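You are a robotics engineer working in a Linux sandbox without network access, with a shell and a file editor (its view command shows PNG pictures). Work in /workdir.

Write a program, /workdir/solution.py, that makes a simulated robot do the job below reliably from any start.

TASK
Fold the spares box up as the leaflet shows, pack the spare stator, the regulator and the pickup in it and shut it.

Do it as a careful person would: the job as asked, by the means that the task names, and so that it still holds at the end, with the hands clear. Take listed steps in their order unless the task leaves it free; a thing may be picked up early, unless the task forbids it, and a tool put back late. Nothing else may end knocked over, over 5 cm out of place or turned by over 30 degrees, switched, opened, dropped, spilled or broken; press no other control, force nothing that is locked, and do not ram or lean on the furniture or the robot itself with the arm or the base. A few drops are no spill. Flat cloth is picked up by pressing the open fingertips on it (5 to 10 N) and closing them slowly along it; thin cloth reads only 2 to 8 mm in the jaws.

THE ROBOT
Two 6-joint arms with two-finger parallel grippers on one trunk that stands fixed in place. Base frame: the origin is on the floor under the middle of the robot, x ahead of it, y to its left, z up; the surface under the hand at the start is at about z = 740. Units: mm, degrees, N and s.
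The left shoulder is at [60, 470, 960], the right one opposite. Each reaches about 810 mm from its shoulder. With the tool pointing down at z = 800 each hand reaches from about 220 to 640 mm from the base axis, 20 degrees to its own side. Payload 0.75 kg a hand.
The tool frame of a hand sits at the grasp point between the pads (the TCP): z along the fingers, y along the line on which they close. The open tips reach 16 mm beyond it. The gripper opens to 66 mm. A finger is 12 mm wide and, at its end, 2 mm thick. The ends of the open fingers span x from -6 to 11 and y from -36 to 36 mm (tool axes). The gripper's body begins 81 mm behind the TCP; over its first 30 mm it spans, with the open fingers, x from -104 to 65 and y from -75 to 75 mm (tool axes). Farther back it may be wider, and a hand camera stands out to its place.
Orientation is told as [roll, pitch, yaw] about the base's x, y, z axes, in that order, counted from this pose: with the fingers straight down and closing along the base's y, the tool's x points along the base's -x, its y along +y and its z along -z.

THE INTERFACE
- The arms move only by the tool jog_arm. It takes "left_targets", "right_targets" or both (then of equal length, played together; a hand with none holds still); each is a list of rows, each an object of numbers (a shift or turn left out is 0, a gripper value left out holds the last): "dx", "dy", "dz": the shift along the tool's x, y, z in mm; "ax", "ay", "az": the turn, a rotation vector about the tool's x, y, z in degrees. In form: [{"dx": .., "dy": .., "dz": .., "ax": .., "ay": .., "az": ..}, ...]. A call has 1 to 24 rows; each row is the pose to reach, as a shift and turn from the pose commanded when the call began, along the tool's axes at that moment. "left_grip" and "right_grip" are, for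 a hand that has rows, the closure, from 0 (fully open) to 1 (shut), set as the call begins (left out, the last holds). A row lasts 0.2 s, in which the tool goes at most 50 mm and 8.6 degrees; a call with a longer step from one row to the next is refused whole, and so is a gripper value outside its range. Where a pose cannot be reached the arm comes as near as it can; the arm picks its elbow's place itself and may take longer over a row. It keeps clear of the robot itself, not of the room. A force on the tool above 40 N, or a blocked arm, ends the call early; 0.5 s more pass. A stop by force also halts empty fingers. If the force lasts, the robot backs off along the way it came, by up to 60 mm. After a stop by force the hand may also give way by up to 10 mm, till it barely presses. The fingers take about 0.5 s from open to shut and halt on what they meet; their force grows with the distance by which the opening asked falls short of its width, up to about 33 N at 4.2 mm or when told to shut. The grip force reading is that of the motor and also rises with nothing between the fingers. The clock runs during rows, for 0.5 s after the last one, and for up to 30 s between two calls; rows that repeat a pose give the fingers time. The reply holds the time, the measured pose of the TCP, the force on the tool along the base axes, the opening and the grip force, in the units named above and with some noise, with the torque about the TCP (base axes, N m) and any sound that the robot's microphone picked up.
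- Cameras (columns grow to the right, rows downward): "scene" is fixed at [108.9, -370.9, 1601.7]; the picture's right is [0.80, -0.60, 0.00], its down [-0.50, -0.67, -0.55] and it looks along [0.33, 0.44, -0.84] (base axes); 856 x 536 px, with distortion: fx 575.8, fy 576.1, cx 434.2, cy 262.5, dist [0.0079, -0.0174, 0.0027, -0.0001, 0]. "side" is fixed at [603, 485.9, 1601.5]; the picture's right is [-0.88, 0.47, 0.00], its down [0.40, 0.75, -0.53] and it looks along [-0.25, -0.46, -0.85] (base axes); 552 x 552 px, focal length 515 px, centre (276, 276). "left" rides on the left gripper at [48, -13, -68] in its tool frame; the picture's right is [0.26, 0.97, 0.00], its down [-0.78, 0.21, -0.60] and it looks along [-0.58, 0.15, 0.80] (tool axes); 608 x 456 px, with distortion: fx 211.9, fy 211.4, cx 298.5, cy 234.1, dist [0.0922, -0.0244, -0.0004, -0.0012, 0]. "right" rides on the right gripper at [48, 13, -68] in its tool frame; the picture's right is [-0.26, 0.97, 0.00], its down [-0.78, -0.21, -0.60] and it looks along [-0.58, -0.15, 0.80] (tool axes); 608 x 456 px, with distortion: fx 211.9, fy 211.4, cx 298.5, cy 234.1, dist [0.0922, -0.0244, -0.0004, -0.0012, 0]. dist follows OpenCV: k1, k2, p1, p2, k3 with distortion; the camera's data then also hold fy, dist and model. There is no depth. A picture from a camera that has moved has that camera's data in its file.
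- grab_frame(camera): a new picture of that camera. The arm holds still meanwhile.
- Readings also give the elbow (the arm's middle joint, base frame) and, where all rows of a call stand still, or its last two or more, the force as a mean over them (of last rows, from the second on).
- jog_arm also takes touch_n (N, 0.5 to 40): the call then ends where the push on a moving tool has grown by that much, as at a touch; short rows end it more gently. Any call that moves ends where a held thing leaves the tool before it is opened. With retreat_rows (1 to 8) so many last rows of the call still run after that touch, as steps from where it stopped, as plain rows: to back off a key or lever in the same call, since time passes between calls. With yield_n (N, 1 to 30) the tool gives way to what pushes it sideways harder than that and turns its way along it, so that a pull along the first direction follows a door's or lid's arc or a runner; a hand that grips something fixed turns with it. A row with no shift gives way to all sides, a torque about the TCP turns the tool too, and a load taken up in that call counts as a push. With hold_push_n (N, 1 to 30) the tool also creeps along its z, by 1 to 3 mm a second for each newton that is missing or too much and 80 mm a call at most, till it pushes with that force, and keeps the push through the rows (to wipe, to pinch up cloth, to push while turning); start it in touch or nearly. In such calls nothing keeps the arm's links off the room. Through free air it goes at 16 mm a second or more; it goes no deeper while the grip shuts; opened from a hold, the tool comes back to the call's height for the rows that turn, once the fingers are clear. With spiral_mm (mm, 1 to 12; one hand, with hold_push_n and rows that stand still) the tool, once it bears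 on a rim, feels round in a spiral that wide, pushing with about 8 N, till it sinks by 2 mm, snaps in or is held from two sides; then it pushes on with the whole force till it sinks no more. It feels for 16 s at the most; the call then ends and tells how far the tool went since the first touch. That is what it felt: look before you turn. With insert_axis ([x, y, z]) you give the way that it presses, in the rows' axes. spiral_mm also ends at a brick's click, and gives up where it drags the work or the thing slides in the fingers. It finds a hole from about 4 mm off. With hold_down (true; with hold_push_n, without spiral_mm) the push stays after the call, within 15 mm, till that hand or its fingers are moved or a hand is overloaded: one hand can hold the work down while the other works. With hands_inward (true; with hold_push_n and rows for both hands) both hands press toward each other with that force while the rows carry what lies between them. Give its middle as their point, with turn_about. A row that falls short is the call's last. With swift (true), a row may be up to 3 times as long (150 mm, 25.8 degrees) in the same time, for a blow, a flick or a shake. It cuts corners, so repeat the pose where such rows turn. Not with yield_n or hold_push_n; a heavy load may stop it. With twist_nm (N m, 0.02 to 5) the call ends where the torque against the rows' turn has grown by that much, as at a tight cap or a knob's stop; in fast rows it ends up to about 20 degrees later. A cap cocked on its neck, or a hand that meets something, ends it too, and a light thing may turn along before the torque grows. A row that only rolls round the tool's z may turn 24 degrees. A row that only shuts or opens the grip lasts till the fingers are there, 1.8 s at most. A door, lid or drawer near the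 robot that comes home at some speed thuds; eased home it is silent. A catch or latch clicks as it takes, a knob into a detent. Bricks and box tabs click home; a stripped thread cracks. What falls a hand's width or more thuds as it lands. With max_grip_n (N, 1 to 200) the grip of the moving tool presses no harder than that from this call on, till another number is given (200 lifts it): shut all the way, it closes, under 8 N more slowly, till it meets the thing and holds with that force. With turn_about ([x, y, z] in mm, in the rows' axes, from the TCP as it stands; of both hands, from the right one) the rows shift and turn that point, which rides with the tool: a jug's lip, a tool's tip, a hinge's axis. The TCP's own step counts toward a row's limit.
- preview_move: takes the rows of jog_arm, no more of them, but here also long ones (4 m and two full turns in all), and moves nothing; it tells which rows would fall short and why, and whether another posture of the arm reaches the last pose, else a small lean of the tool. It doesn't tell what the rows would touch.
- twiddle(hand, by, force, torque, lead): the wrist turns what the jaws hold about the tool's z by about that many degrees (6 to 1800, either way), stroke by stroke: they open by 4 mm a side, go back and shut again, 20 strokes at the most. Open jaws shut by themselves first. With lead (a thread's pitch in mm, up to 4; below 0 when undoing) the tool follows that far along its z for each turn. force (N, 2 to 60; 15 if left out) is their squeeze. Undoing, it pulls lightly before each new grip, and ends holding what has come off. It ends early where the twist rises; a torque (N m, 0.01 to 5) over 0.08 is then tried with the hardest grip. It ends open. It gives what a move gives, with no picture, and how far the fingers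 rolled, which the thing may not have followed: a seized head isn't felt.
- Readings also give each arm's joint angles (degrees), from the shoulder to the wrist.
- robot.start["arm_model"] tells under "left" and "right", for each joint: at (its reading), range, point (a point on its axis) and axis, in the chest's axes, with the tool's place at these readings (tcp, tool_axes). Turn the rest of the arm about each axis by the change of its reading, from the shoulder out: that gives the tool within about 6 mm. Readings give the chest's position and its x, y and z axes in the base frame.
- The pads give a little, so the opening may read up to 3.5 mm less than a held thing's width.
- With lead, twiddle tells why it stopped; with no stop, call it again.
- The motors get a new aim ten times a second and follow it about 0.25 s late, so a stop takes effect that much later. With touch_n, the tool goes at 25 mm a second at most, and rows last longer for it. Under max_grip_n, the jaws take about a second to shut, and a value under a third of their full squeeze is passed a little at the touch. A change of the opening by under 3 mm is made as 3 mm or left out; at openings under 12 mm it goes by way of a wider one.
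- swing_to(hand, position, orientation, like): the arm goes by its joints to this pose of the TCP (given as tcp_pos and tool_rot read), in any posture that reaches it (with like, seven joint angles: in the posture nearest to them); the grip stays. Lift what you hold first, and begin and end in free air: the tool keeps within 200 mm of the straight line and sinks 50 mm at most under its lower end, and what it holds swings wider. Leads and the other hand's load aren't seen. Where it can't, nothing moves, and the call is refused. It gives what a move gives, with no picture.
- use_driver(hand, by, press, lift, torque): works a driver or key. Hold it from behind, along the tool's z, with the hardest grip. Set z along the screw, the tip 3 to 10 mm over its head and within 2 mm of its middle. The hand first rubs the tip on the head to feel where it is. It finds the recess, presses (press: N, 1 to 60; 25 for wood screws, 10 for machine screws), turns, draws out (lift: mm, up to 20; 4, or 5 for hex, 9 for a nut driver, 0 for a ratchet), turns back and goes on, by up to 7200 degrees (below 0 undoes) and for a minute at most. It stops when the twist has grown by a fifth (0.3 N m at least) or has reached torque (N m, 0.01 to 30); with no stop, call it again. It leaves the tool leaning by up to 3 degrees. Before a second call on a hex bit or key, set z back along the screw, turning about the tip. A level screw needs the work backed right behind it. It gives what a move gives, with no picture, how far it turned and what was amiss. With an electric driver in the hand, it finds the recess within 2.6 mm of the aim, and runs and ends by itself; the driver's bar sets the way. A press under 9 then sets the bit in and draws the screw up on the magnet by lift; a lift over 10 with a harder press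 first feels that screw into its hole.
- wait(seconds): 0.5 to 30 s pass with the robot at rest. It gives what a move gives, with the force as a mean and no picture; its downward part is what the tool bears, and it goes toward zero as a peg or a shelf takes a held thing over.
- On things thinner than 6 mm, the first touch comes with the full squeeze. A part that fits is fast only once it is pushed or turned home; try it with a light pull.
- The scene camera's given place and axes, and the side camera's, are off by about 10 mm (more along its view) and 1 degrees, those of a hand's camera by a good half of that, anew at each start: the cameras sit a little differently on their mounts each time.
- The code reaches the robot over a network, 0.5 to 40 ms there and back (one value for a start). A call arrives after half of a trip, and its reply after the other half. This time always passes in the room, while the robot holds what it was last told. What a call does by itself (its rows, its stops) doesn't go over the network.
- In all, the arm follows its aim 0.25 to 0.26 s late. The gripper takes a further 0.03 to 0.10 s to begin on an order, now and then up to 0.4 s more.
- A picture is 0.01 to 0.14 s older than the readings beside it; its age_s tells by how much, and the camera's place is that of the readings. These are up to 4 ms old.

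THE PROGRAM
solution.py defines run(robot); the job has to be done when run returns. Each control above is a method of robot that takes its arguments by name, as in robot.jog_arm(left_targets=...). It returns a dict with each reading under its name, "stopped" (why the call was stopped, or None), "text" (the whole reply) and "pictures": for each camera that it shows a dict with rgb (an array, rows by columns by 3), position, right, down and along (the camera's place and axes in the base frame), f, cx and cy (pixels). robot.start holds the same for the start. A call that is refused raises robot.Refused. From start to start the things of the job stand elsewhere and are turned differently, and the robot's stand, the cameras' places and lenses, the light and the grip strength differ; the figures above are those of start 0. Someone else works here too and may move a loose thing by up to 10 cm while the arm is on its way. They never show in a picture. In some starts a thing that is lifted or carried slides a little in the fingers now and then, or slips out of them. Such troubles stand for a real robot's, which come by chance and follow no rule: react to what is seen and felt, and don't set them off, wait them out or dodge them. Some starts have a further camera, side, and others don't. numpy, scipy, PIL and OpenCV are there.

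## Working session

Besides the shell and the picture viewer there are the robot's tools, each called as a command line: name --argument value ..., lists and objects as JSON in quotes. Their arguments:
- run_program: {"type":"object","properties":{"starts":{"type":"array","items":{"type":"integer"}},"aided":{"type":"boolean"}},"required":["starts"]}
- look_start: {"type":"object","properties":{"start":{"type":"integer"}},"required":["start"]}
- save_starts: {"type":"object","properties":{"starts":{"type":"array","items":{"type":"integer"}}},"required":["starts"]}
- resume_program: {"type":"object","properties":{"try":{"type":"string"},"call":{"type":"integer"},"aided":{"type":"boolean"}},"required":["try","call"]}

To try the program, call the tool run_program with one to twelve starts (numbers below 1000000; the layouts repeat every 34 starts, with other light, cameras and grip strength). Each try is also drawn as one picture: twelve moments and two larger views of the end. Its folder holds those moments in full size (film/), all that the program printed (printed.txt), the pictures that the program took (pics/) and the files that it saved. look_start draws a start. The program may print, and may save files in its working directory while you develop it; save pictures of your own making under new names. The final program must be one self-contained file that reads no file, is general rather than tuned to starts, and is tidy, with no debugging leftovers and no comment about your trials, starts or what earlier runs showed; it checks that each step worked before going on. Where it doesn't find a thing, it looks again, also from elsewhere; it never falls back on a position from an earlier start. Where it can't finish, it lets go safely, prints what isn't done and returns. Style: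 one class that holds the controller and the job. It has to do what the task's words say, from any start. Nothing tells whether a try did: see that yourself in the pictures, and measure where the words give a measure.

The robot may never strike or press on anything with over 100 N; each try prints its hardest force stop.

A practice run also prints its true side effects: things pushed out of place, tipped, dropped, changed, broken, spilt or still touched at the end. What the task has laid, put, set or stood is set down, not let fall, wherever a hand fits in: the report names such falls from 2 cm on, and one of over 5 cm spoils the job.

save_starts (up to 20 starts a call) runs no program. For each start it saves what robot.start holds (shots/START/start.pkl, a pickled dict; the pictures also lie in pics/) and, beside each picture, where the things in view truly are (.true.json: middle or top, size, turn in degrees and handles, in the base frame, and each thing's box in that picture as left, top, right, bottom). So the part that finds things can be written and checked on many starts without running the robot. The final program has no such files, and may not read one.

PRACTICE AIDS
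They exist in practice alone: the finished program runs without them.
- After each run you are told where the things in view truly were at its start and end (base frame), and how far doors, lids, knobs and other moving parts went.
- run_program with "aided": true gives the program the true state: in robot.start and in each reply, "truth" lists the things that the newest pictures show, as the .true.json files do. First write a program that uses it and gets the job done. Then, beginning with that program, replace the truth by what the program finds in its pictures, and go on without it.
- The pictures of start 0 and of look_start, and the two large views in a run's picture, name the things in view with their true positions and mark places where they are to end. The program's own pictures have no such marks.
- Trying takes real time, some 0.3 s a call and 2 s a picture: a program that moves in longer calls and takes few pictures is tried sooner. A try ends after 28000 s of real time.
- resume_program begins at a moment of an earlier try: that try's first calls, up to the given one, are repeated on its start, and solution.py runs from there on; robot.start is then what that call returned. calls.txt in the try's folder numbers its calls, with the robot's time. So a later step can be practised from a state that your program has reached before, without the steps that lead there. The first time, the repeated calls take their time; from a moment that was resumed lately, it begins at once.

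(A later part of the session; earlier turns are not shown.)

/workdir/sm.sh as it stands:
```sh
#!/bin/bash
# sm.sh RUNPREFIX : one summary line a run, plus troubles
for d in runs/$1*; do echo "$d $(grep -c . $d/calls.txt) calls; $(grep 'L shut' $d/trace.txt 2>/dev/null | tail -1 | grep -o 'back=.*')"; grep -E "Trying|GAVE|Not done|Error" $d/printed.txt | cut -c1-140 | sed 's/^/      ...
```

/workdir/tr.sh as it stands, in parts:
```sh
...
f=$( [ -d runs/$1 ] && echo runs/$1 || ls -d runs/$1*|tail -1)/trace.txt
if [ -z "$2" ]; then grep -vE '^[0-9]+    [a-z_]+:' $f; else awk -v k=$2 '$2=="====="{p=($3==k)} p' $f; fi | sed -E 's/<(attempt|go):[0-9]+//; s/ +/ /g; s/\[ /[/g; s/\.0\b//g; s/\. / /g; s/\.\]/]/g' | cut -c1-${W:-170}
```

```bash
cd /workdir && ./sm.sh 093 | cut -c1-110 && for r in 327 328 329 333 334; do echo "== $r"; grep -B5 "^>> .*passed its limit" runs/093_start$r/trace.txt | grep -v " # " | sed -E 's/<(attempt|go):[0-9]+//; s/ +/ /g' | cut -c1-135; done
```

```text
runs/093_start323 830 calls; back=84/88 lid=92/92
     Trying to pack the stator: stopped in row 4 (right hand): the held thing left the tool; the commanded pos
     Trying to pack the regulator: stopped in row 4 (right hand): the held thing left the tool; the commanded 
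runs/093_start324 820 calls; back=89/88 lid=92/94
     Trying to move the regulator out of the way: the jaws missed the regulator.
runs/093_start326 837 calls; back=89/87 lid=86/92
runs/093_start327 918 calls; back=89/88 lid=90/93
     Trying to raise the near side: stopped in row 3 (right hand): the force on the tool passed its limit at 4
runs/093_start328 818 calls; back=89/88 lid=88/92
     Trying to raise the near side: stopped in row 3 (right hand): the force on the tool passed its limit at 4
runs/093_start329 810 calls; back=88/88 lid=86/94
     Trying to raise the near side: stopped in row 3 (right hand): the force on the tool passed its limit at 4
runs/093_start330 779 calls; back=90/88 lid=90/93
runs/093_start331 842 calls; back=89/88 lid=91/93
runs/093_start332 760 calls; back=87/88 lid=93/93
runs/093_start333 806 calls; back=89/87 lid=90/91
     Trying to turn the ears in: stopped in row 1 (left hand): the force on the tool passed its limit at 40 N 
     Trying to pack the stator: stopped in row 4 (right hand): the held thing left the tool; the commanded pos
runs/093_start334 838 calls; back=89/87 lid=81/91
     Trying to turn the ears in: stopped in row 3 (left hand): the force on the tool passed its limit at 40 N 
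runs/093_start335 757 calls; back=91/88 lid=88/92
== 327
247 L fold_flap:1579<fold_side:1601 4 620 0.73 [405.1 16.2 3.3] [403.0, 14.0] 3.0 side-=16/17
248 bear:972<fold_flap:1576 r tip [26.4 -6.5 7.1] miss [ 2.9 2.8 -0. ] F [ 7. 6. 15.] w 65.1
249 bear:975<fold_flap:1576 r tip [26.1 -6.7 7.1] miss [ 3.2 2.9 -0. ] F [ 8. 8. 27.] w 64.9
255 raise_flap:1084<fold_flap:1581 l tip [-119.6 22.9 6.5] miss [ 0. -1.4 0.7] F [-0. 2. 4.] w 66.0
>> Trying to raise the near side: stopped in row 3 (right hand): the force on the tool passed its limit at 40 N (the readings are from 
== 328
176 start_flap:1057<fold_flap:1578 l tip [-119.2 19.7 56.1] miss [-1.7 2.6 -2.3] F [ 2. -1. 0.] w 66.1
180 L fold_flap:1579<fold_side:1601 4 671 0.82 [414.7 28.4 -1.8] [417.0, 28.0] -2.0 side-=6/8
181 bear:972<fold_flap:1576 r tip [29. 3.8 6.4] miss [0.1 0. 0. ] F [-0. -3. 24.] w 65.4
188 raise_flap:1084<fold_flap:1581 l tip [-122.6 25.8 5.8] miss [ 0.3 -1.2 0.9] F [-2. 4. 4.] w 66.1
>> Trying to raise the near side: stopped in row 3 (right hand): the force on the tool passed its limit at 40 N (the readings are from 
== 329
189 L fold_flap:1579<fold_side:1601 4 578 0.72 [405.7 19.7 1.5] [411.0, 18.0] 1.0 side-=15/17
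190 bear:972<fold_flap:1576 r tip [29.4 -2.9 7.3] miss [ 3.2 3.3 -0.4] F [ 8. 6. 14.] w 64.9
191 bear:975<fold_flap:1576 r tip [29.2 -3. 7.2] miss [ 3.3 3.4 -0.3] F [ 7. 7. 29.] w 64.7
197 raise_flap:1084<fold_flap:1581 l tip [-122.9 24.8 6.4] miss [ 2.8 -2.9 1.4] F [-3. 8. 8.] w 65.9
>> Trying to raise the near side: stopped in row 3 (right hand): the force on the tool passed its limit at 40 N (the readings are from 
== 333
301 bear:972<hold:990 l tip [ 0.3 148.8 6. ] miss [ 0.1 0.3 -0. ] F [-3. 0. 18.] w 66.0
302 bear:972<turn_in:1614 l tip [ 0.3 148.7 6. ] miss [ 0.2 0.2 -0. ] F [-4. 4. 18.] w 66.0
307 L fold_ear:1123<turn_in:1615 2 236 0.72 [341.4 19.9 0.1] [341.0, 17.0] 0.0 front ear+=-40/-39 side+=90/90
308 fold_ear:1125<turn_in:1615 r tip [ 123.4 -105.5 40. ] miss [ 0. 0. -1.1] F [1. 1. 2.] w 35.9
>> Trying to turn the ears in: stopped in row 1 (left hand): the force on the tool passed its limit at 40 N (the readings are from afte
== 334
398 L turn_in:1616 4 494 0.6 [338.7 20.1 0.4] [338.0, 16.0] 0.0 front ear+=87/87 side+=88/89
398 ===== 10 turn the ears in ('front ear-',) 519.9 15:03
400 bear:972<drag:1004 l tip [ -2.9 151.1 7.4] miss [ 0.4 -0.1 -0.6] F [ 1. -3. 8.] w 65.8
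401 bear:975<drag:1004 l tip [ -3.1 151.5 7.2] miss [ 0.7 -0.5 -0.4] F [ 1. -5. 14.] w 65.5
>> Trying to turn the ears in: stopped in row 3 (left hand): the force on the tool passed its limit at 40 N (the readings are from afte
```

```bash
cd /workdir && ls && wc -l dev/*.py && ls runs 2>/dev/null | tail -5; cat dev/d_fold.py
```

```text
angs.py
blank.png
build.py
calfit.pkl
cl.py
dev
insp.pkl
job.py
layouts.pkl
leaf.png
leaf.py
lg.py
m.png
m2.png
m3.png
mont.py
old
ov.py
peek.py
pics
pr.sh
pv.py
queue.txt
rm.sh
rs.sh
runs
sheet.py
sheet0.png
sheet12.png
sheet24.png
shots
sm.sh
solution.py
st.py
start0
sub.py
t1.py
t10.py
t11.py
t12.py
t13.py
t14.py
t15.py
t16.py
t17.py
t18.py
t19.py
t2.py
t20.py
t21.py
t22.py
t23.py
t24.py
t25.py
t26.py
t27.py
t28.py
t29.py
t3.py
t30.py
t31.py
t32.py
t33.py
t34.py
t35.py
t36.py
t37.py
t38.py
t39.py
t4.py
t40.py
t41.py
t42.py
t43.py
t44.py
t45.py
t46.py
t47.py
t48.py
t49.py
t5.py
t50.py
t51.py
t52.py
t53.py
t54.py
t55.py
t56.py
t57.py
t6.py
t7.py
t8.py
t9.py
tr.sh
util.py
wings.py
   173 dev/a_head.py
   212 dev/b_motion.py
   336 dev/c_vision.py
   161 dev/cc_parts.py
   387 dev/d_fold.py
    23 dev/e1.py
    16 dev/e10.py
    17 dev/e11.py
    13 dev/e12.py
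    20 dev/e13.py
    20 dev/e14.py
    24 dev/e15.py
     5 dev/e16.py
    26 dev/e2.py
    18 dev/e3.py
    16 dev/e4.py
    20 dev/e5.py
    24 dev/e6.py
    19 dev/e7.py
    13 dev/e8.py
    20 dev/e9.py
   269 dev/e_pack.py
    29 dev/exp_cal.py
   231 dev/f_job.py
     3 dev/g0.py
    32 dev/g1.py
   156 dev/x_dev.py
  2283 total
093_start331
093_start332
093_start333
093_start334
093_start335

    # ------------------------------------------------------------------ handling the card

    FLANK = np.array([0, 0.29, 0.96])  # up the side of fingers that come from behind the box

    def angle(self, crease):
        return self.state[self.slot[crease]]

    def other(self, hand):
        return self.HANDS[hand == "left"]

    def place(self):
        """The box's x, y and yaw on the table."""
        return self.state[self.slot["place"]]

    def measure(self, views, creases, shifted):
        """Fits the box's place, and some creases within their ranges of angles. Tells whether the views agree."""
        before = self.state.copy(), self.cov.copy()
        self.loosen(self.slot["place"], shifted)
        for crease in list(creases) * min(len(creases), 2):
            angles = np.arange(creases[crease][0], creases[crease][1] + 1, 3.0)
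            scores = self.scan(views, self.varied(self.slot[crease], angles))
            self.state[self.slot[crease]] = angles[np.argmax(scores - 0.003 * np.abs(angles - self.angle(crease)))]
            self.loosen(self.slot[crease], 4)
        result = self.fit(views, (20, 12, 8, 5, 3, 2, 1.5))
        agreed = result["share"] > 0.27 and result["count"] > 40
        self.state, self.cov = (result["state"], result["cov"]) if agreed else before
        return agreed

    def guess_creases(self, views, creases):
        """Sets some creases to the combination of angles that suits the views best."""
        if creases:
            slots = [self.slot[crease] for crease in creases]
            ranges = [np.linspace(*limits, round(100 ** (1 / max(2, len(creases))))) for limits in creases.values()]
            states = self.varied(slots, [self.state[slots], *itertools.product(*ranges)])
            self.state = states[np.argmax(self.scan(views, states))]

    def search(self, views, creases):
        """Finds the box in some views wherever it now is. Tells whether they agree."""
        before = self.state.copy(), self.cov.copy()
        yaws = self.place()[2] + np.arange(-45, 46, 3.0)
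        for _ in range(2):
            self.guess_creases(views, creases)
            self.state[self.slot["place"]] = self.search_box(views, yaws)
        self.guess_creases(views, creases)
        if self.measure(views, creases, (15, 15, 6)) and self.measure(views, creases, (4, 4, 2)):
            return True
        self.state, self.cov = before
        return False

    def look(self, creases=None, cameras=None, shifted=(4, 4, 2), anywhere=False):
        """Measures the box, with the other cameras too if the given ones don't suffice."""
        views, every = {}, (*self.HANDS, *self.fixed_cameras)
        for group in dict.fromkeys((cameras or every, every)):
            views.update({camera: self.grab(camera) for camera in group if camera not in views})
            if self.measure(list(views.values()), creases or {}, shifted):
                return
        if not (anywhere and self.search(list(views.values()), {})):
            raise self.Setback("the box isn't seen where it was")

    def relocate(self):
        """With the hands free, finds the box wherever it now is."""
        for hand in (None, *self.HANDS):
            if hand:
                self.travel({hand: (np.array([350.0, 90 if hand == "left" else -130, 990]), self.aimed(hand)[1])})
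            views = [self.grab(camera) for camera in (*self.HANDS, *self.fixed_cameras)]
            if hand:
                self.park(hand)
            if self.search(views, self.loose):
                return
        raise self.Setback("the box isn't to be seen")

    def touch_down(self, hand, point, R, side=0.0, within=1.5):
        """Sets a fingertip down on a point of the box frame. Returns the height at which it reads there."""
        corner = max(-(R @ (x, 2 * np.sign(side), 0))[2] for x in (-9, 8))
        point = np.array(point, float) + (0, 0, corner)
        self.move({hand: [self.at(point + (0, 0, 9), R, side)]}, free=True)
        self.settle(hand, within=within)
        for depth in (-1, 3, 7):
            self.move({hand: [self.at(point - (0, 0, depth), R, side)]}, step=4, push={hand: (0, 0, -3)})
            if self.effort(hand)[2] < -2:
                self.aim[hand] = self.joints(hand)
                return self.tip(hand, side)[2]
        raise self.Setback("the fingertip met nothing")

    def bear(self, hand, down, across=(0, 0)):
        """Sets the force with which a hand presses where it stands, across being in the box frame."""
        (p, R), aimed = self.pose(hand), self.aimed(hand)[1]
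        pose = p + self.TIP * (R[:, 2] - aimed[:, 2]), aimed
        self.move({hand: [pose] * 2}, push={hand: self.force((*across, -down))})
        lack = down + self.FRICTION - self.reading[hand + "_contact_force"][2]
        if abs(lack) > 4:
            self.move({hand: [pose] * 2}, push={hand: self.force((*across, -down - np.clip(lack, -6, 10)))})

    def hold(self, hand, u, v, tilt=28.0, narrow=False, turned=0.0, alone=True):
        """Presses the card onto the table with both fingertips, set apart across the box or else together."""
        way, turn = 1 if hand == "right" else -1, self.turn([0, 0, turned])
        if self.holds.get(hand) == (u, v, turned) and np.linalg.norm((self.tip(hand) - turn @ (u, v, 0))[:2]) < 12:
            return
        R = turn @ self.tool(0 if narrow else 90 * way, tilt, 90 * way)
        if alone:
            self.park(self.other(hand))
        self.rise(hand, 90)
        self.approach(hand, self.at(turn @ (u, v, 80), R))
        self.grip(hand, 0 if narrow else 66)
        self.look(cameras=(hand, "scene"))
        self.touch_down(hand, turn @ (u, v, self.CARD), R, within=5)
        self.bear(hand, 10)
        self.holds[hand] = u, v, turned

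    def drag(self, goal):
        """Slides the box under the hands that hold it down, toward an x, y and yaw on the table."""
        def fingertips():
            ends = [p + side * R[:, 1] for p, R in map(self.pose, self.holds) for side in (-33, 33)]
            return np.array(ends) @ (1, 1j, 0)

        def carried(pose, place):
            turn = self.turn([0, 0, place[2] - start[2]])
            return np.r_[place[:2], 0] + turn @ (pose[0] - np.r_[start[:2], 0]), turn @ pose[1]

        for hand in self.holds:
            self.bear(hand, 10)
        poses, before = {hand: self.pose(hand) for hand in self.holds}, fingertips()
        start, aim = self.place(), np.array(goal, float)
        for _ in range(2):
            miss = goal - self.place()
            if np.linalg.norm(miss[:2]) < 4 and abs(miss[2]) < 1.5:
                break
            places = np.linspace(aim - miss, aim, int(abs(miss[2]) / 10) + 2)[1:]
            paths = {hand: [carried(pose, place) for place in places] for hand, pose in poses.items()}
            ways = {hand: (path[-1][0] - self.pose(hand)[0])[:2] for hand, path in paths.items()}
            self.move(paths, push={h: (*(4.5 * way / max(np.linalg.norm(way), 5)), -10) for h, way in ways.items()})
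            after = fingertips()
            turned = np.angle(np.vdot(before - before.mean(), after - after.mean()))
            middle = after.mean() + np.exp(1j * turned) * (complex(*start[:2]) - before.mean())
            self.state[self.slot["place"]] = middle.real, middle.imag, start[2] + np.degrees(turned)
            aim += np.clip(goal - self.place(), (-10, -10, -5), (10, 10, 5))
        for hand in self.holds:
            self.bear(hand, 10)
        self.look(shifted=(10, 10, 8), anywhere=True)

    def flap_frame(self, hinge, outward):
        """For a flap: a function from (distance, lift, angle) to the box frame, and its outward direction."""
        out = self.turn([0, 0, outward])[:, 0]

        def point(distance, lift, angle):
            c, s = np.cos(np.radians(angle)), np.sin(np.radians(angle))
            return np.r_[hinge, 1.5] + (distance * c - lift * s) * out + (0, 0, distance * s + lift * c)

        return point, out

    def start_flap(self, hand, hinge, outward, length, R, force=10.0, top=40.0):
        """Presses a fingertip against the edge of a flat flap and lifts it, so that it stays ajar."""
        point, out = self.flap_frame(hinge, outward)
        side = 33.0 * np.sign(R[:, 1] @ out)
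        landing = point(length + 5, -1.5, 0)
        above = landing + (0, 0, 52) - 70 * (R[:, 2] @ out) * out
        self.approach(hand, self.at(above, R, side))
        self.grip(hand, 66)
        self.look(cameras=self.HANDS)
        table = self.touch_down(hand, landing, R, side)
        if table > 9:
            raise self.Setback("the fingertip came down on the card")
        bias = self.bias[hand] = np.array([0, 0, table])
        edge = self.at(point(length, -1.5, 0) + bias, R, side)
        self.move({hand: [edge] * 2}, step=3, push={hand: self.force(-force * out + (0, 0, -3))})
        if self.tip(hand, side)[2] > table + 0.6:
            pushes = [self.force(-a * out + (0, 0, -b)) for a, b in [(4, 8)] * 3 + [(force, 5)] * 2]
            self.move({hand: [edge] * 5}, push={hand: np.array(pushes)})
        self.move({hand: [edge] * 2}, push={hand: self.force(-force * out + (0, 0, -0.5))})
        angles = np.degrees(np.r_[0.3:3:0.5, 3:9:1.0, 9:np.radians(top) * length:max(2.5, length / 30)] / length)
        pushes = [self.force(point(-force, min(a / 2, 140 / length), a) - point(0, 0, a)) for a in angles]
        self.move({hand: [self.at(point(length, -1.5, a) + bias, R, side) for a in angles]}, step=50,
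                  push={hand: np.array(pushes)})
        self.move({hand: [self.at(point(length + 8, 0, top) + (0, 0, 15), R, side),
                          self.at(landing + (0, 0, max(50, point(length, 0, top)[2])), R, side)]})

    def raise_flap(self, hand, hinge, outward, length, R, ajar, over, lean=0.0):
        """Gets a fingertip under a flap that stands ajar and folds it over to the given angle."""
        point, out = self.flap_frame(hinge, outward)
        sign, bias = np.sign(R[:, 1] @ out), self.bias[hand]
        under = min(14.0, point(length, -1.5, ajar)[2] - 1)

        def pose(a, half=12.0):
            axes = self.turn(np.cross((0, 0, 1), out) * np.interp(a, (50, 125), (0, lean))) @ R
            if a > 90:
                spot = point(length - np.interp(a, (100, 135), (16, 11)), -2, a)
            else:
                spot = point(length, -1.5, a) + np.interp(a, (45, 80), (under, 16)) * R[:, 2] / -R[2, 2]
            return self.at(spot + bias, axes, sign * half)

        def push(a, force=4.5):
            if a < 80:
                return self.force(-np.interp(a, (45, 75), (6, force)) * out + (0, 0, np.interp(a, (20, 70), (3, 0))))
            across = min(force, 2 + 0.6 * force) * np.sin(np.radians(a))
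            return self.force(-across * out + (0, 0, force * np.cos(np.radians(a))))

        start = pose(ajar, 33)
        self.grip(hand, 66)
        self.approach(hand, (start[0] + self.force(8 * out + (0, 0, 8)), start[1]))
        self.settle(hand)
        self.move({hand: [(start[0] + self.force(8 * out), start[1])]}, step=3, push={hand: (0, 0, -0.5)})
        self.move({hand: [start] * 2}, step=3, push={hand: self.force(-5 * out)})
        angles = np.r_[np.arange(ajar, 75, 5), max(ajar, 78)]
        self.move({hand: [pose(a, 33) for a in angles]}, step=50, push={hand: np.array([push(a) for a in angles])})
        angles = np.r_[np.arange(114, over, 7), over]
        self.move({hand: [pose(a) for a in angles]}, step=50, push={hand: np.array([push(a) for a in angles])},
                  **{hand + "_grip": 1 - 24 / 66})
        for force in range(8, 21, 3):
            arm = self.tip(hand, sign * 12) - bias - point(0, 0, 0)
            reached = np.degrees(np.arctan2(arm[2], arm @ out)) + 3
            if reached > min(over - 1, 168):
                break
            self.move({hand: [pose(over)] * 2}, push={hand: push(over, force)})
        back = over - 72
        self.move({hand: [pose(a) for a in np.linspace(over, back, 9)]}, step=12)
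        p, axes = self.aimed(hand)
        self.move({hand: [(p + self.force(7 * out + (0, 0, 10)), axes), (p + self.force(7 * out + (0, 0, 35)), axes)]})

    def panel_point(self, panel, point, **angles):
        """Where a point of the flat blank is in the box frame, with some creases at other angles."""
        state = self.state.copy()
        for crease, angle in angles.items():
            state[self.slot[crease]] = angle
        (p, R), (origin, axes) = self.panel_frames(state)[panel], self.level_frame()
        return axes.T @ (p + R @ np.r_[point, self.CARD / 2] - origin)

    def fold_ear(self, hand, ear, over):
        """Takes an ear by its upper edge and swings it in."""
        s, end = 1 if ear[-1] == "+" else -1, 1 if ear.startswith("back") else -1
        side, spot = "side" + ear[-1], (134 * s, 115 * end)

        def pose(angle, lean, above=0.0):
            point = self.panel_point(ear, spot, **{ear: angle, side: lean})
            yaw = np.clip(s * end * (angle - 90) + self.place()[2], -103, 103) - self.place()[2]
            return self.at(point + (0, 0, above), self.tool(yaw))

        start, lean = self.angle(ear), self.angle(side)
        self.grip(hand, 36)
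        self.approach(hand, pose(start, lean, 50))
        self.look({ear: (start - 15, start + 15), side: (lean - 12, lean + 12)}, self.HANDS)
        start, lean = self.angle(ear), self.angle(side)
        self.move({hand: [pose(start, lean)]}, free=True)
        self.settle(hand, within=2)
        self.grip(hand, 0)
        while over > 150 and self.inverse(hand, pose(over, 83))[1] < 1:
            over -= 3
        self.move({hand: [pose(a, 83) for a in np.linspace(start, over, 24)]}, step=20)
        self.move({hand: [pose(a, 83) for a in np.linspace(over, over - 75, 8)]}, step=20)
        self.grip(hand, 36)
        # Only from the ear's outer, blue side can the camera tell how far it is turned.
        p, R = pose(over - 75, 83, 50)
        self.move({hand: [(p, R), (p + self.force((0, 65 * end, 5)), R)]}, step=20)
        self.state[self.slot[ear]] = over - 80

    def shift(self, hand, goal):
        """Drags the box, which the hand holds down, to the goal. One hand can turn it only a little."""
        steer = 9 if abs(self.holds[hand][1]) < 100 else 2
        beyond = np.zeros(3)
        for slack in (1.2, 1.4, 1.7, 2, 2.4):
            miss = goal - self.place()
            if np.linalg.norm(miss[:2]) < 10 * slack and (abs(miss[2]) < 5 * slack or steer < 5):
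                return
            self.park(self.other(hand))
            self.drag(self.place() + np.clip(miss + beyond, (-300, -300, -steer), (300, 300, steer)))
            beyond = np.clip(goal - self.place(), (-8, -8, -4), (8, 8, 4)) * 0.7
        raise self.Setback("the box doesn't follow the hand")

    def bring_near(self, goal, reach, turn):
        """Brings the box within that reach and turn of the goal. To turn it, each hand sets a fingertip on it."""
        for _ in range(9):
            miss = goal - self.place()
            distance, askew = np.linalg.norm(miss[:2]), abs(miss[2]) > turn
            if distance > (85 if askew else reach):
                v, tilt = (18, 15) if self.angle("side+") > 45 else (45, 0)
                self.hold("left", 0, v, tilt, turned=180 * (abs(miss[2]) > 90))
                self.shift("left", goal - askew * np.r_[55 * miss[:2] / distance, miss[2]])
            elif askew:
                stroke = np.clip(miss[2], -46, 46)
                for hand, v in ("left", 112), ("right", -112):
                    self.hold(hand, 0, v, 20, narrow=True, turned=miss[2] - stroke / 2, alone=v > 0)
                self.drag(goal if stroke == miss[2] else self.place() + (0, 0, stroke))
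            else:
                return
        raise self.Setback("the box doesn't follow the hands")

    def tow(self, goal):
        """Takes the box by its front wall and slides it to an x, y and yaw on the table."""
        for slack in (1.2, 1.2, 1.6, 2):
            miss = goal - self.place()
            if np.linalg.norm(miss[:2]) < 10 * slack and abs(miss[2]) < 4 * slack:
                return
            self.park("left")
            self.rise("right", 90)
            self.grip("right", 36)
            self.approach("right", self.at((0, -73, 80), self.tool(0)))
            self.look(cameras=("right", "scene"))
            self.move({"right": [self.at((0, -73, 34), self.tool(0))]}, free=True)
            self.grip("right", 0)
            if self.reading["right_width"] < 4:
                raise self.Setback("the jaws missed the front wall")
            self.state[self.slot["place"]] = goal
            self.move({"right": [self.at((0, -73, 34), self.tool(0))]}, free=True)
            self.settle("right", within=3)
            self.grip("right", 36)
            self.rise("right", 90)
            self.look(shifted=(10, 10, 8), anywhere=True)
        raise self.Setback("the box doesn't follow the hand")

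    def over_front(self, v, z, tilt, side=21.5):
        """The pose in which the fingers come from ahead of the box, the one at y = side being at v and z."""
        return self.at((0, v, z), self.tool(0, tilt, 90), side)

    def raise_front(self, hand):
        """Pushes the front wall upright and tips the inner wall over, ending with a finger on each."""
        pose, nudge = self.over_front, {hand: self.force((0, 2.5, 0))}
        if self.angle("top") + self.angle("inner") > 35:
            self.grip(hand, 43)
            self.approach(hand, pose(-135, 62, 45))
            self.move({hand: [pose(-52, 70, 45)]}, step=6, push=nudge)
            return
        _, v, z = self.panel_point("inner", (0, -183))
        self.approach(hand, pose(v - 30, z + 20, 36, 0))
        self.grip(hand, 0)
        self.move({hand: [pose(v - 14, z - 16, 36, 0)]}, free=True)
        self.move({hand: [pose(v + 2, z - 16, 36, 0)] * 2}, step=4, push=nudge)
        angles = np.linspace(np.arctan2(z - 16, -79 - v), np.pi / 2, 20)[1:]
        radii = np.interp(angles, (0.6, 1.4), (np.hypot(z - 16, -79 - v) - 2, 82))
        self.move({hand: [pose(-79 - r * np.cos(a), r * np.sin(a), 38, 0) for a, r in zip(angles, radii)]}, push=nudge)
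        self.move({hand: [pose(-79, 84, 40)]}, step=7, push=nudge, **{hand + "_grip": 1 - 43 / 66})
        self.arc(hand, 8, 40, -75, (0, 3, -1))

    def arc(self, hand, first, last, hinge, push):
        """Leads the inner finger round the front wall's upper edge. Tells whether the card gave way."""
        angles = np.radians(np.linspace(first, last, int(abs(last - first) / 8) + 1))
        poses = [self.over_front(hinge + 34 * np.sin(a), 53 + 32 * np.cos(a), np.interp(a, (0.3, 1.3), (40, 25)))
                 for a in angles]
        self.move({hand: poses}, step=50, push={hand: self.force(push)})
        return self.miss(hand)[2] > -9

    def roll_front(self, hand):
        """Rolls the inner wall down over the ears, while the outer finger keeps the front wall up."""
        for hinge in (-76, -72, -79):
            self.arc(hand, 56, 72, hinge, (0, 0, -2))
            if self.arc(hand, 80, 112, hinge, (0, 0, -3)) and self.arc(hand, 120, 128, hinge + 1, (0, -2, -4)):
                self.move({hand: [self.over_front(hinge + 27, 24, 12), self.over_front(-50, 16, 0)]}, step=4,
                          push={hand: self.force((0, -1, 0))})
                return
            self.arc(hand, 96, 48, hinge, (0, 0, 0))
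        raise self.Setback("the inner wall doesn't pass the ears")

    def lock_front(self, hand):
        """Pinches the rolled wall and rocks it till both of its tabs have clicked into the floor."""
        self.grip(hand, 0)
        for k, tilt in enumerate((8, 14, 2, -5) + (8, -5) * 3 + (14, -7) * 3):
            if self.clicks >= 2 and k % 2 == 0:
                break
            self.move({hand: [self.at((0, -70, 18), self.tool(0, tilt, 90))] * 2}, step=4)
        self.move({hand: [self.at((0, -71, 18), self.tool(0))]}, step=4)
        self.grip(hand, 36)
        self.rise(hand, 90)

    def behind(self, point):
        """The pose in which the shut fingers come from behind the box to a point of its frame."""
        return self.at(point, self.tool(0, 40, -90), -2)

    def lift_lid(self, hand, upright):
        """Lifts the lid, which stands ajar, on the shut fingers: till upright, or else part way and down again."""
        lid, bias = self.flap_frame((0, 127.7), 90)[0], self.bias[hand]
        angles = np.arange(min(self.angle("back") + self.angle("lid"), 70), 73, 5)
        path = [lid(143, 0, a) - min(22, lid(143, 0, a)[2] - 4) * self.FLANK for a in angles]
        start = path[0] + (0, 27, 0)
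        path += [lid(121, 0, a) for a in (80, 90, 100)] if upright else [*path[::-1], start]
        self.grip(hand, 0)
        self.approach(hand, self.behind(start + bias))
        self.move({hand: [self.behind(point + bias) for point in path]}, step=15, push={hand: self.force((0, -1, 0))})

    def raise_back(self, hand):
        """Lifts the lid out of the way and pushes the back wall upright."""
        wall, bias = self.flap_frame((0, 76.8), 90)[0], self.bias[hand]
        self.lift_lid(hand, upright=True)
        self.move({hand: [self.behind(point + bias) for point in ((0, 121, 45), (0, 133, 22), (0, 136, 7))]}, step=12)
        angles = np.r_[6, 8:89:5]
        path = [wall(52, -1.5, a) - np.interp(a, (20, 75), (0, 10)) * self.FLANK for a in angles]
        pushes = [(0, -np.interp(a, (25, 55), (5, 1.5)), np.interp(a, (25, 55), (1.5, 0))) for a in angles]
        self.move({hand: [self.behind(point + bias) for point in path]}, step=50, push={hand: self.force(pushes)})
        self.move({hand: [self.behind(point) for point in ((0, 125, 38), (0, 200, 60))]}, step=12)
```

```bash
cd /workdir && cat dev/f_job.py
```

```text
    # ------------------------------------------------------------------ the steps

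    def calibrate(self):
        """Finds the blank, and on it the errors of both arms and of the cameras."""
        self.setup_model()
        for hand in sorted(self.HANDS, key=lambda h: -abs(self.read_pose(h)[0][1])):
            self.synchronise(hand)
            self.park(hand)
        far = [self.grab(camera) for camera in (*self.fixed_cameras, *self.HANDS)]
        close = []
        for hand, way in zip(self.HANDS, (1, -1)):
            self.grip(hand, 66)
            for x, y, z, yaw, tilt in ((330, 60, 900, 0, 0), (330, 0, 850, -80, 30), (380, 110, 850, 70, 0)):
                self.travel({hand: (np.array([x, way * y, z]), self.tool(way * yaw, tilt, -90 * way))})
                close.append(self.grab(hand))
            self.calibrate_mount(dict(close[-3], light=np.max([view["light"] for view in close[-3:]], 0)))
            self.park(hand)
        self.state[self.slot["place"]] = self.search_box(far + close[::3], np.arange(-90, 270, 3.0))
        rough = self.fit(far + close[::3], (40, 30, 20, 12, 8, 5, 3))
        result = self.fit(far + close, (30, 20, 12, 8, 5, 3, 2, 1.5), rough["state"])
        if result["share"] < 0.45:
            raise self.Setback("the pictures of the blank don't agree")
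        self.state, self.cov = result["state"], result["cov"]
        self.look(shifted=(2, 2, 1))

    def find_parts(self):
        self.map_table(self.survey())

    def fold_flap(self, name, secure, hinge, outward, length, R, over, rest, twist=0.0, lean=0.0):
        """Once secure has the right hand hold the box down, the left one folds a flap over till it stays upright."""
        out = self.turn([0, 0, outward])[:2, 0]
        for count in range(7):
            if self.angle(name) >= rest:
                return
            if not count or self.angle(name) < 3.5:
                secure()
            self.bear("right", 18, 3 * out)
            if self.angle(name) < 3.5:
                self.start_flap("left", hinge, outward, length + 0.8, self.turn([0, 0, twist]) @ R, 9, 45)
                self.look({name: (0, 27)})
            else:
                self.raise_flap("left", hinge, outward, length, R, self.angle(name), over, lean)
                self.rise("left", 90)
                self.look(self.loose)
                over, rest = min(over + 4, 180), rest - 1.5
        raise self.Setback(f"the {name} doesn't stay up")

    def fold_side(self, mark):
        s = 1 if mark == "+" else -1
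        name = "side" + mark
        self.loose = {name: (0, 110), "front ear" + mark: (-60, 10), "back ear" + mark: (-60, 10)}
        x = max(330, self.edge + 70) if s > 0 else max(412, self.edge + 170)
        goal = (x, 45, 0) if s > 0 else (x, 30 - 0.3 * (x - 405), 4)

        def secure():
            self.bring_near(goal, *((30, 7) if s > 0 else (95, 12)))
            self.hold("right", -27 * s, 4, 30)
            self.shift("right", goal)
            self.hold("right", -27 * s, 4, 30)

        R = self.turn([-20, 0, 0]) @ self.tool(90, 7, 90 + 90 * s)
        self.fold_flap(name, secure, (96.5 * s, 25), 90 - 90 * s, 51.2, R, 165, 87, 7 * s)

    def turn_in(self, ear):
        hand, side = "left" if ear.startswith("back") else "right", "side" + ear[-1]
        self.loose = {ear: (-50, 115), side: (60, 100)}
        goal = (max(335, self.edge + 55), 20, -1) if ear[-1] == "+" else (395, 25, 2)
        for _ in range(5):
            if self.angle(ear) > 78:
                return
            self.bring_near(goal, 90, 9)
            self.hold(self.other(hand), 0, -130 if hand == "left" else 150)
            self.shift(self.other(hand), goal)
            if abs(self.place()[2] - goal[2]) < 11:
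                self.bear(self.other(hand), 10)
                self.fold_ear(hand, ear, 175 if hand == "left" else 165)
                self.look(self.loose)
        raise self.Setback(f"the {ear} doesn't stay in")

    def fold_front(self):
        self.loose = {"front": (0, 95), "top": (0, 95), "inner": (0, 100)}
        if self.clicks < 2:
            self.bring_near((max(365, self.edge + 55), 20, 2), 45, 12)
            self.hold("left", 0, 54, 28, narrow=True)
            self.bear("left", 20, (0, -3))
            for _ in range(4):
                if self.angle("front") > 30 or self.panel_point("inner", (0, -183))[2] > 18:
                    break
                self.start_flap("right", (0, -76.6), -90, 106.8, self.tool(0, 7, 90), 8, 60)
                self.look({"front": (0, 50), "top": (0, 30)})
            else:
                raise self.Setback("the front wall stays flat")
            self.raise_front("right")
            self.roll_front("right")
            self.lock_front("right")
        if self.clicks < 2:
            raise self.Setback("the tabs haven't clicked")
        self.loose = {}
        for crease, angle in (("front", 90), ("top", 80), ("inner", 100), ("side+", 89), ("side-", 89),
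                              ("front ear+", 89), ("front ear-", 89)):
            self.state[self.slot[crease]] = angle
            self.loosen(self.slot[crease], 1.5)
        self.look()

    def fold_lid_edge(self, name):
        s = {"wing+": 1, "wing-": -1, "flap": 0}[name]
        self.loose = {name: (0, 110)}
        x = max(408, self.edge + 160) if s < 0 else max(340, self.edge + 55)

        def secure():
            self.tow((x, -78 - 0.6 * max(0, x - 400), (3 - (x - 404) / 10) * (s < 0)))
            self.hold("right", -20 * s, 174, 37)

        if s:
            R = self.turn([-22, 0, 0]) @ self.tool(90, 7, 90 + 90 * s)
            self.fold_flap(name, secure, (91.8 * s, 205), 90 - 90 * s, 43.2, R, 173, 89.5, 7 * s)
        else:
            # Left a little open, the flap presses on the inner wall and so keeps the lid shut.
            self.fold_flap(name, secure, (0, 271.1), 90, 42.2, self.tool(0, 16, -90), 136, 60, lean=18)

    def packing_station(self):
        return max(390, self.edge + 105), -80, 2

    def fold_back(self):
        """Breaks the lid's crease with the back wall held flat, then raises that wall with the floor held."""
        self.loose = {"back": (0, 70), "lid": (0, 70)}
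        for _ in range(7):
            creased = self.angle("lid") > 12
            if creased and self.angle("back") > 24:
                return
            self.tow(self.packing_station())
            self.hold("right", 0, *((-2, 21) if creased else (97, 25)), narrow=True)
            self.bear("right", 16, (0, 2))
            if creased:
                self.raise_back("left")
                self.park("left")
                self.state[[self.slot["back"], self.slot["lid"]]] = 40, 46
                self.look(self.loose)
                continue
            self.state[self.slot["back"]] = 0
            if self.angle("lid") < 4:
                self.start_flap("left", (0, 127.7), 90, 144.8, self.tool(0, 16, -90), 6, 60)
            else:
                self.lift_lid("left", upright=False)
            self.rise("left", 150)
            self.look({"lid": (0, 45)})
        raise self.Setback("the back wall stays flat")

    def is_shut(self):
        return self.angle("back") > 75 and self.angle("back") + self.angle("lid") > 158

    def shut(self):
        self.loose = {"back": (20, 95), "lid": (30, 100)}
        if not self.is_shut():
            self.tow(self.packing_station())
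            self.close_lid()
            self.state[[self.slot["back"], self.slot["lid"]]] = 88, 90
        for hand in self.HANDS:
            self.park(hand)
        self.note(self.robot.wait(seconds=20))
        views = [self.grab(camera) for camera in (*self.HANDS, *self.fixed_cameras)]
        self.guess_creases(views, self.loose)
        self.measure(views, self.loose, (10, 10, 5))
        if not self.is_shut():
            raise self.Setback("the lid isn't down")

    # ------------------------------------------------------------------ the job

    def let_go(self):
        """Sets down what is carried, frees the fingers and takes both hands away."""
        if self.carried:
            part, place, R = self.carried
            if self.reading["right_width"] > self.PARTS[part]["held"][0] - 6:
                self.approach("right", self.grasp_pose(part, place, R, 30))
                self.put(place, R)
            self.carried = None
            self.places.pop(part, None)
        for hand in sorted(self.HANDS, key=lambda h: h in self.holds):
            if self.shut_jaws[hand] and self.reading[hand + "_width"] > 1:
                self.grip(hand, min(self.reading[hand + "_width"] + 16, 66))
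            p, R = self.pose(hand)
            if p[2] < self.TABLE + 120:
                with contextlib.suppress(self.Setback):
                    self.move({hand: [(p - 60 * R[:, 2] + (0, 0, 6), R)]}, step=12)
            self.rise(hand, 110)
            self.synchronise(hand)
            self.park(hand)

    def attempt(self, what, step, *arguments):
        """Does a step; after a setback it lets go, looks at things anew and begins the step again."""
        self.loose = {}
        for count in range(5):
            try:
                if count:
                    self.let_go()
                    if step != self.calibrate:
                        self.relocate()
                return step(*arguments)
            except (self.Setback, self.robot.Refused) as trouble:
                print(f"Trying to {what}: {trouble}.")
        raise self.Unfinished(what)

    def steps(self):
        yield "find the blank", self.calibrate
        yield "find the parts", self.find_parts
        for part in sorted(self.PARTS, key=lambda part: self.places[part][1]):
            yield f"move the {part} out of the way", self.set_aside, part
        for mark, which in ("+", "far"), ("-", "near"):
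            yield f"raise the {which} side", self.fold_side, mark
        for ear in "back ear-", "back ear+", "front ear+", "front ear-":
            yield "turn the ears in", self.turn_in, ear
        yield "roll the front wall over and lock it", self.fold_front
        for name in "flap", "wing+", "wing-":
            yield "fold the lid's flap and wings", self.fold_lid_edge, name
        yield "raise the back wall", self.fold_back
        for part in self.PARTS:
            yield f"pack the {part}", self.pack, part
        yield "shut the box", self.shut

    def work(self):
        try:
            for step in self.steps():
                self.attempt(*step)
            print("The box is folded, packed and shut.")
        except self.Unfinished as what:
            for _ in range(3):
                with contextlib.suppress(self.Setback, self.robot.Refused):
                    self.let_go()
                    break
            print(f"Not done: I couldn't {what}, and left the steps after that.")
```

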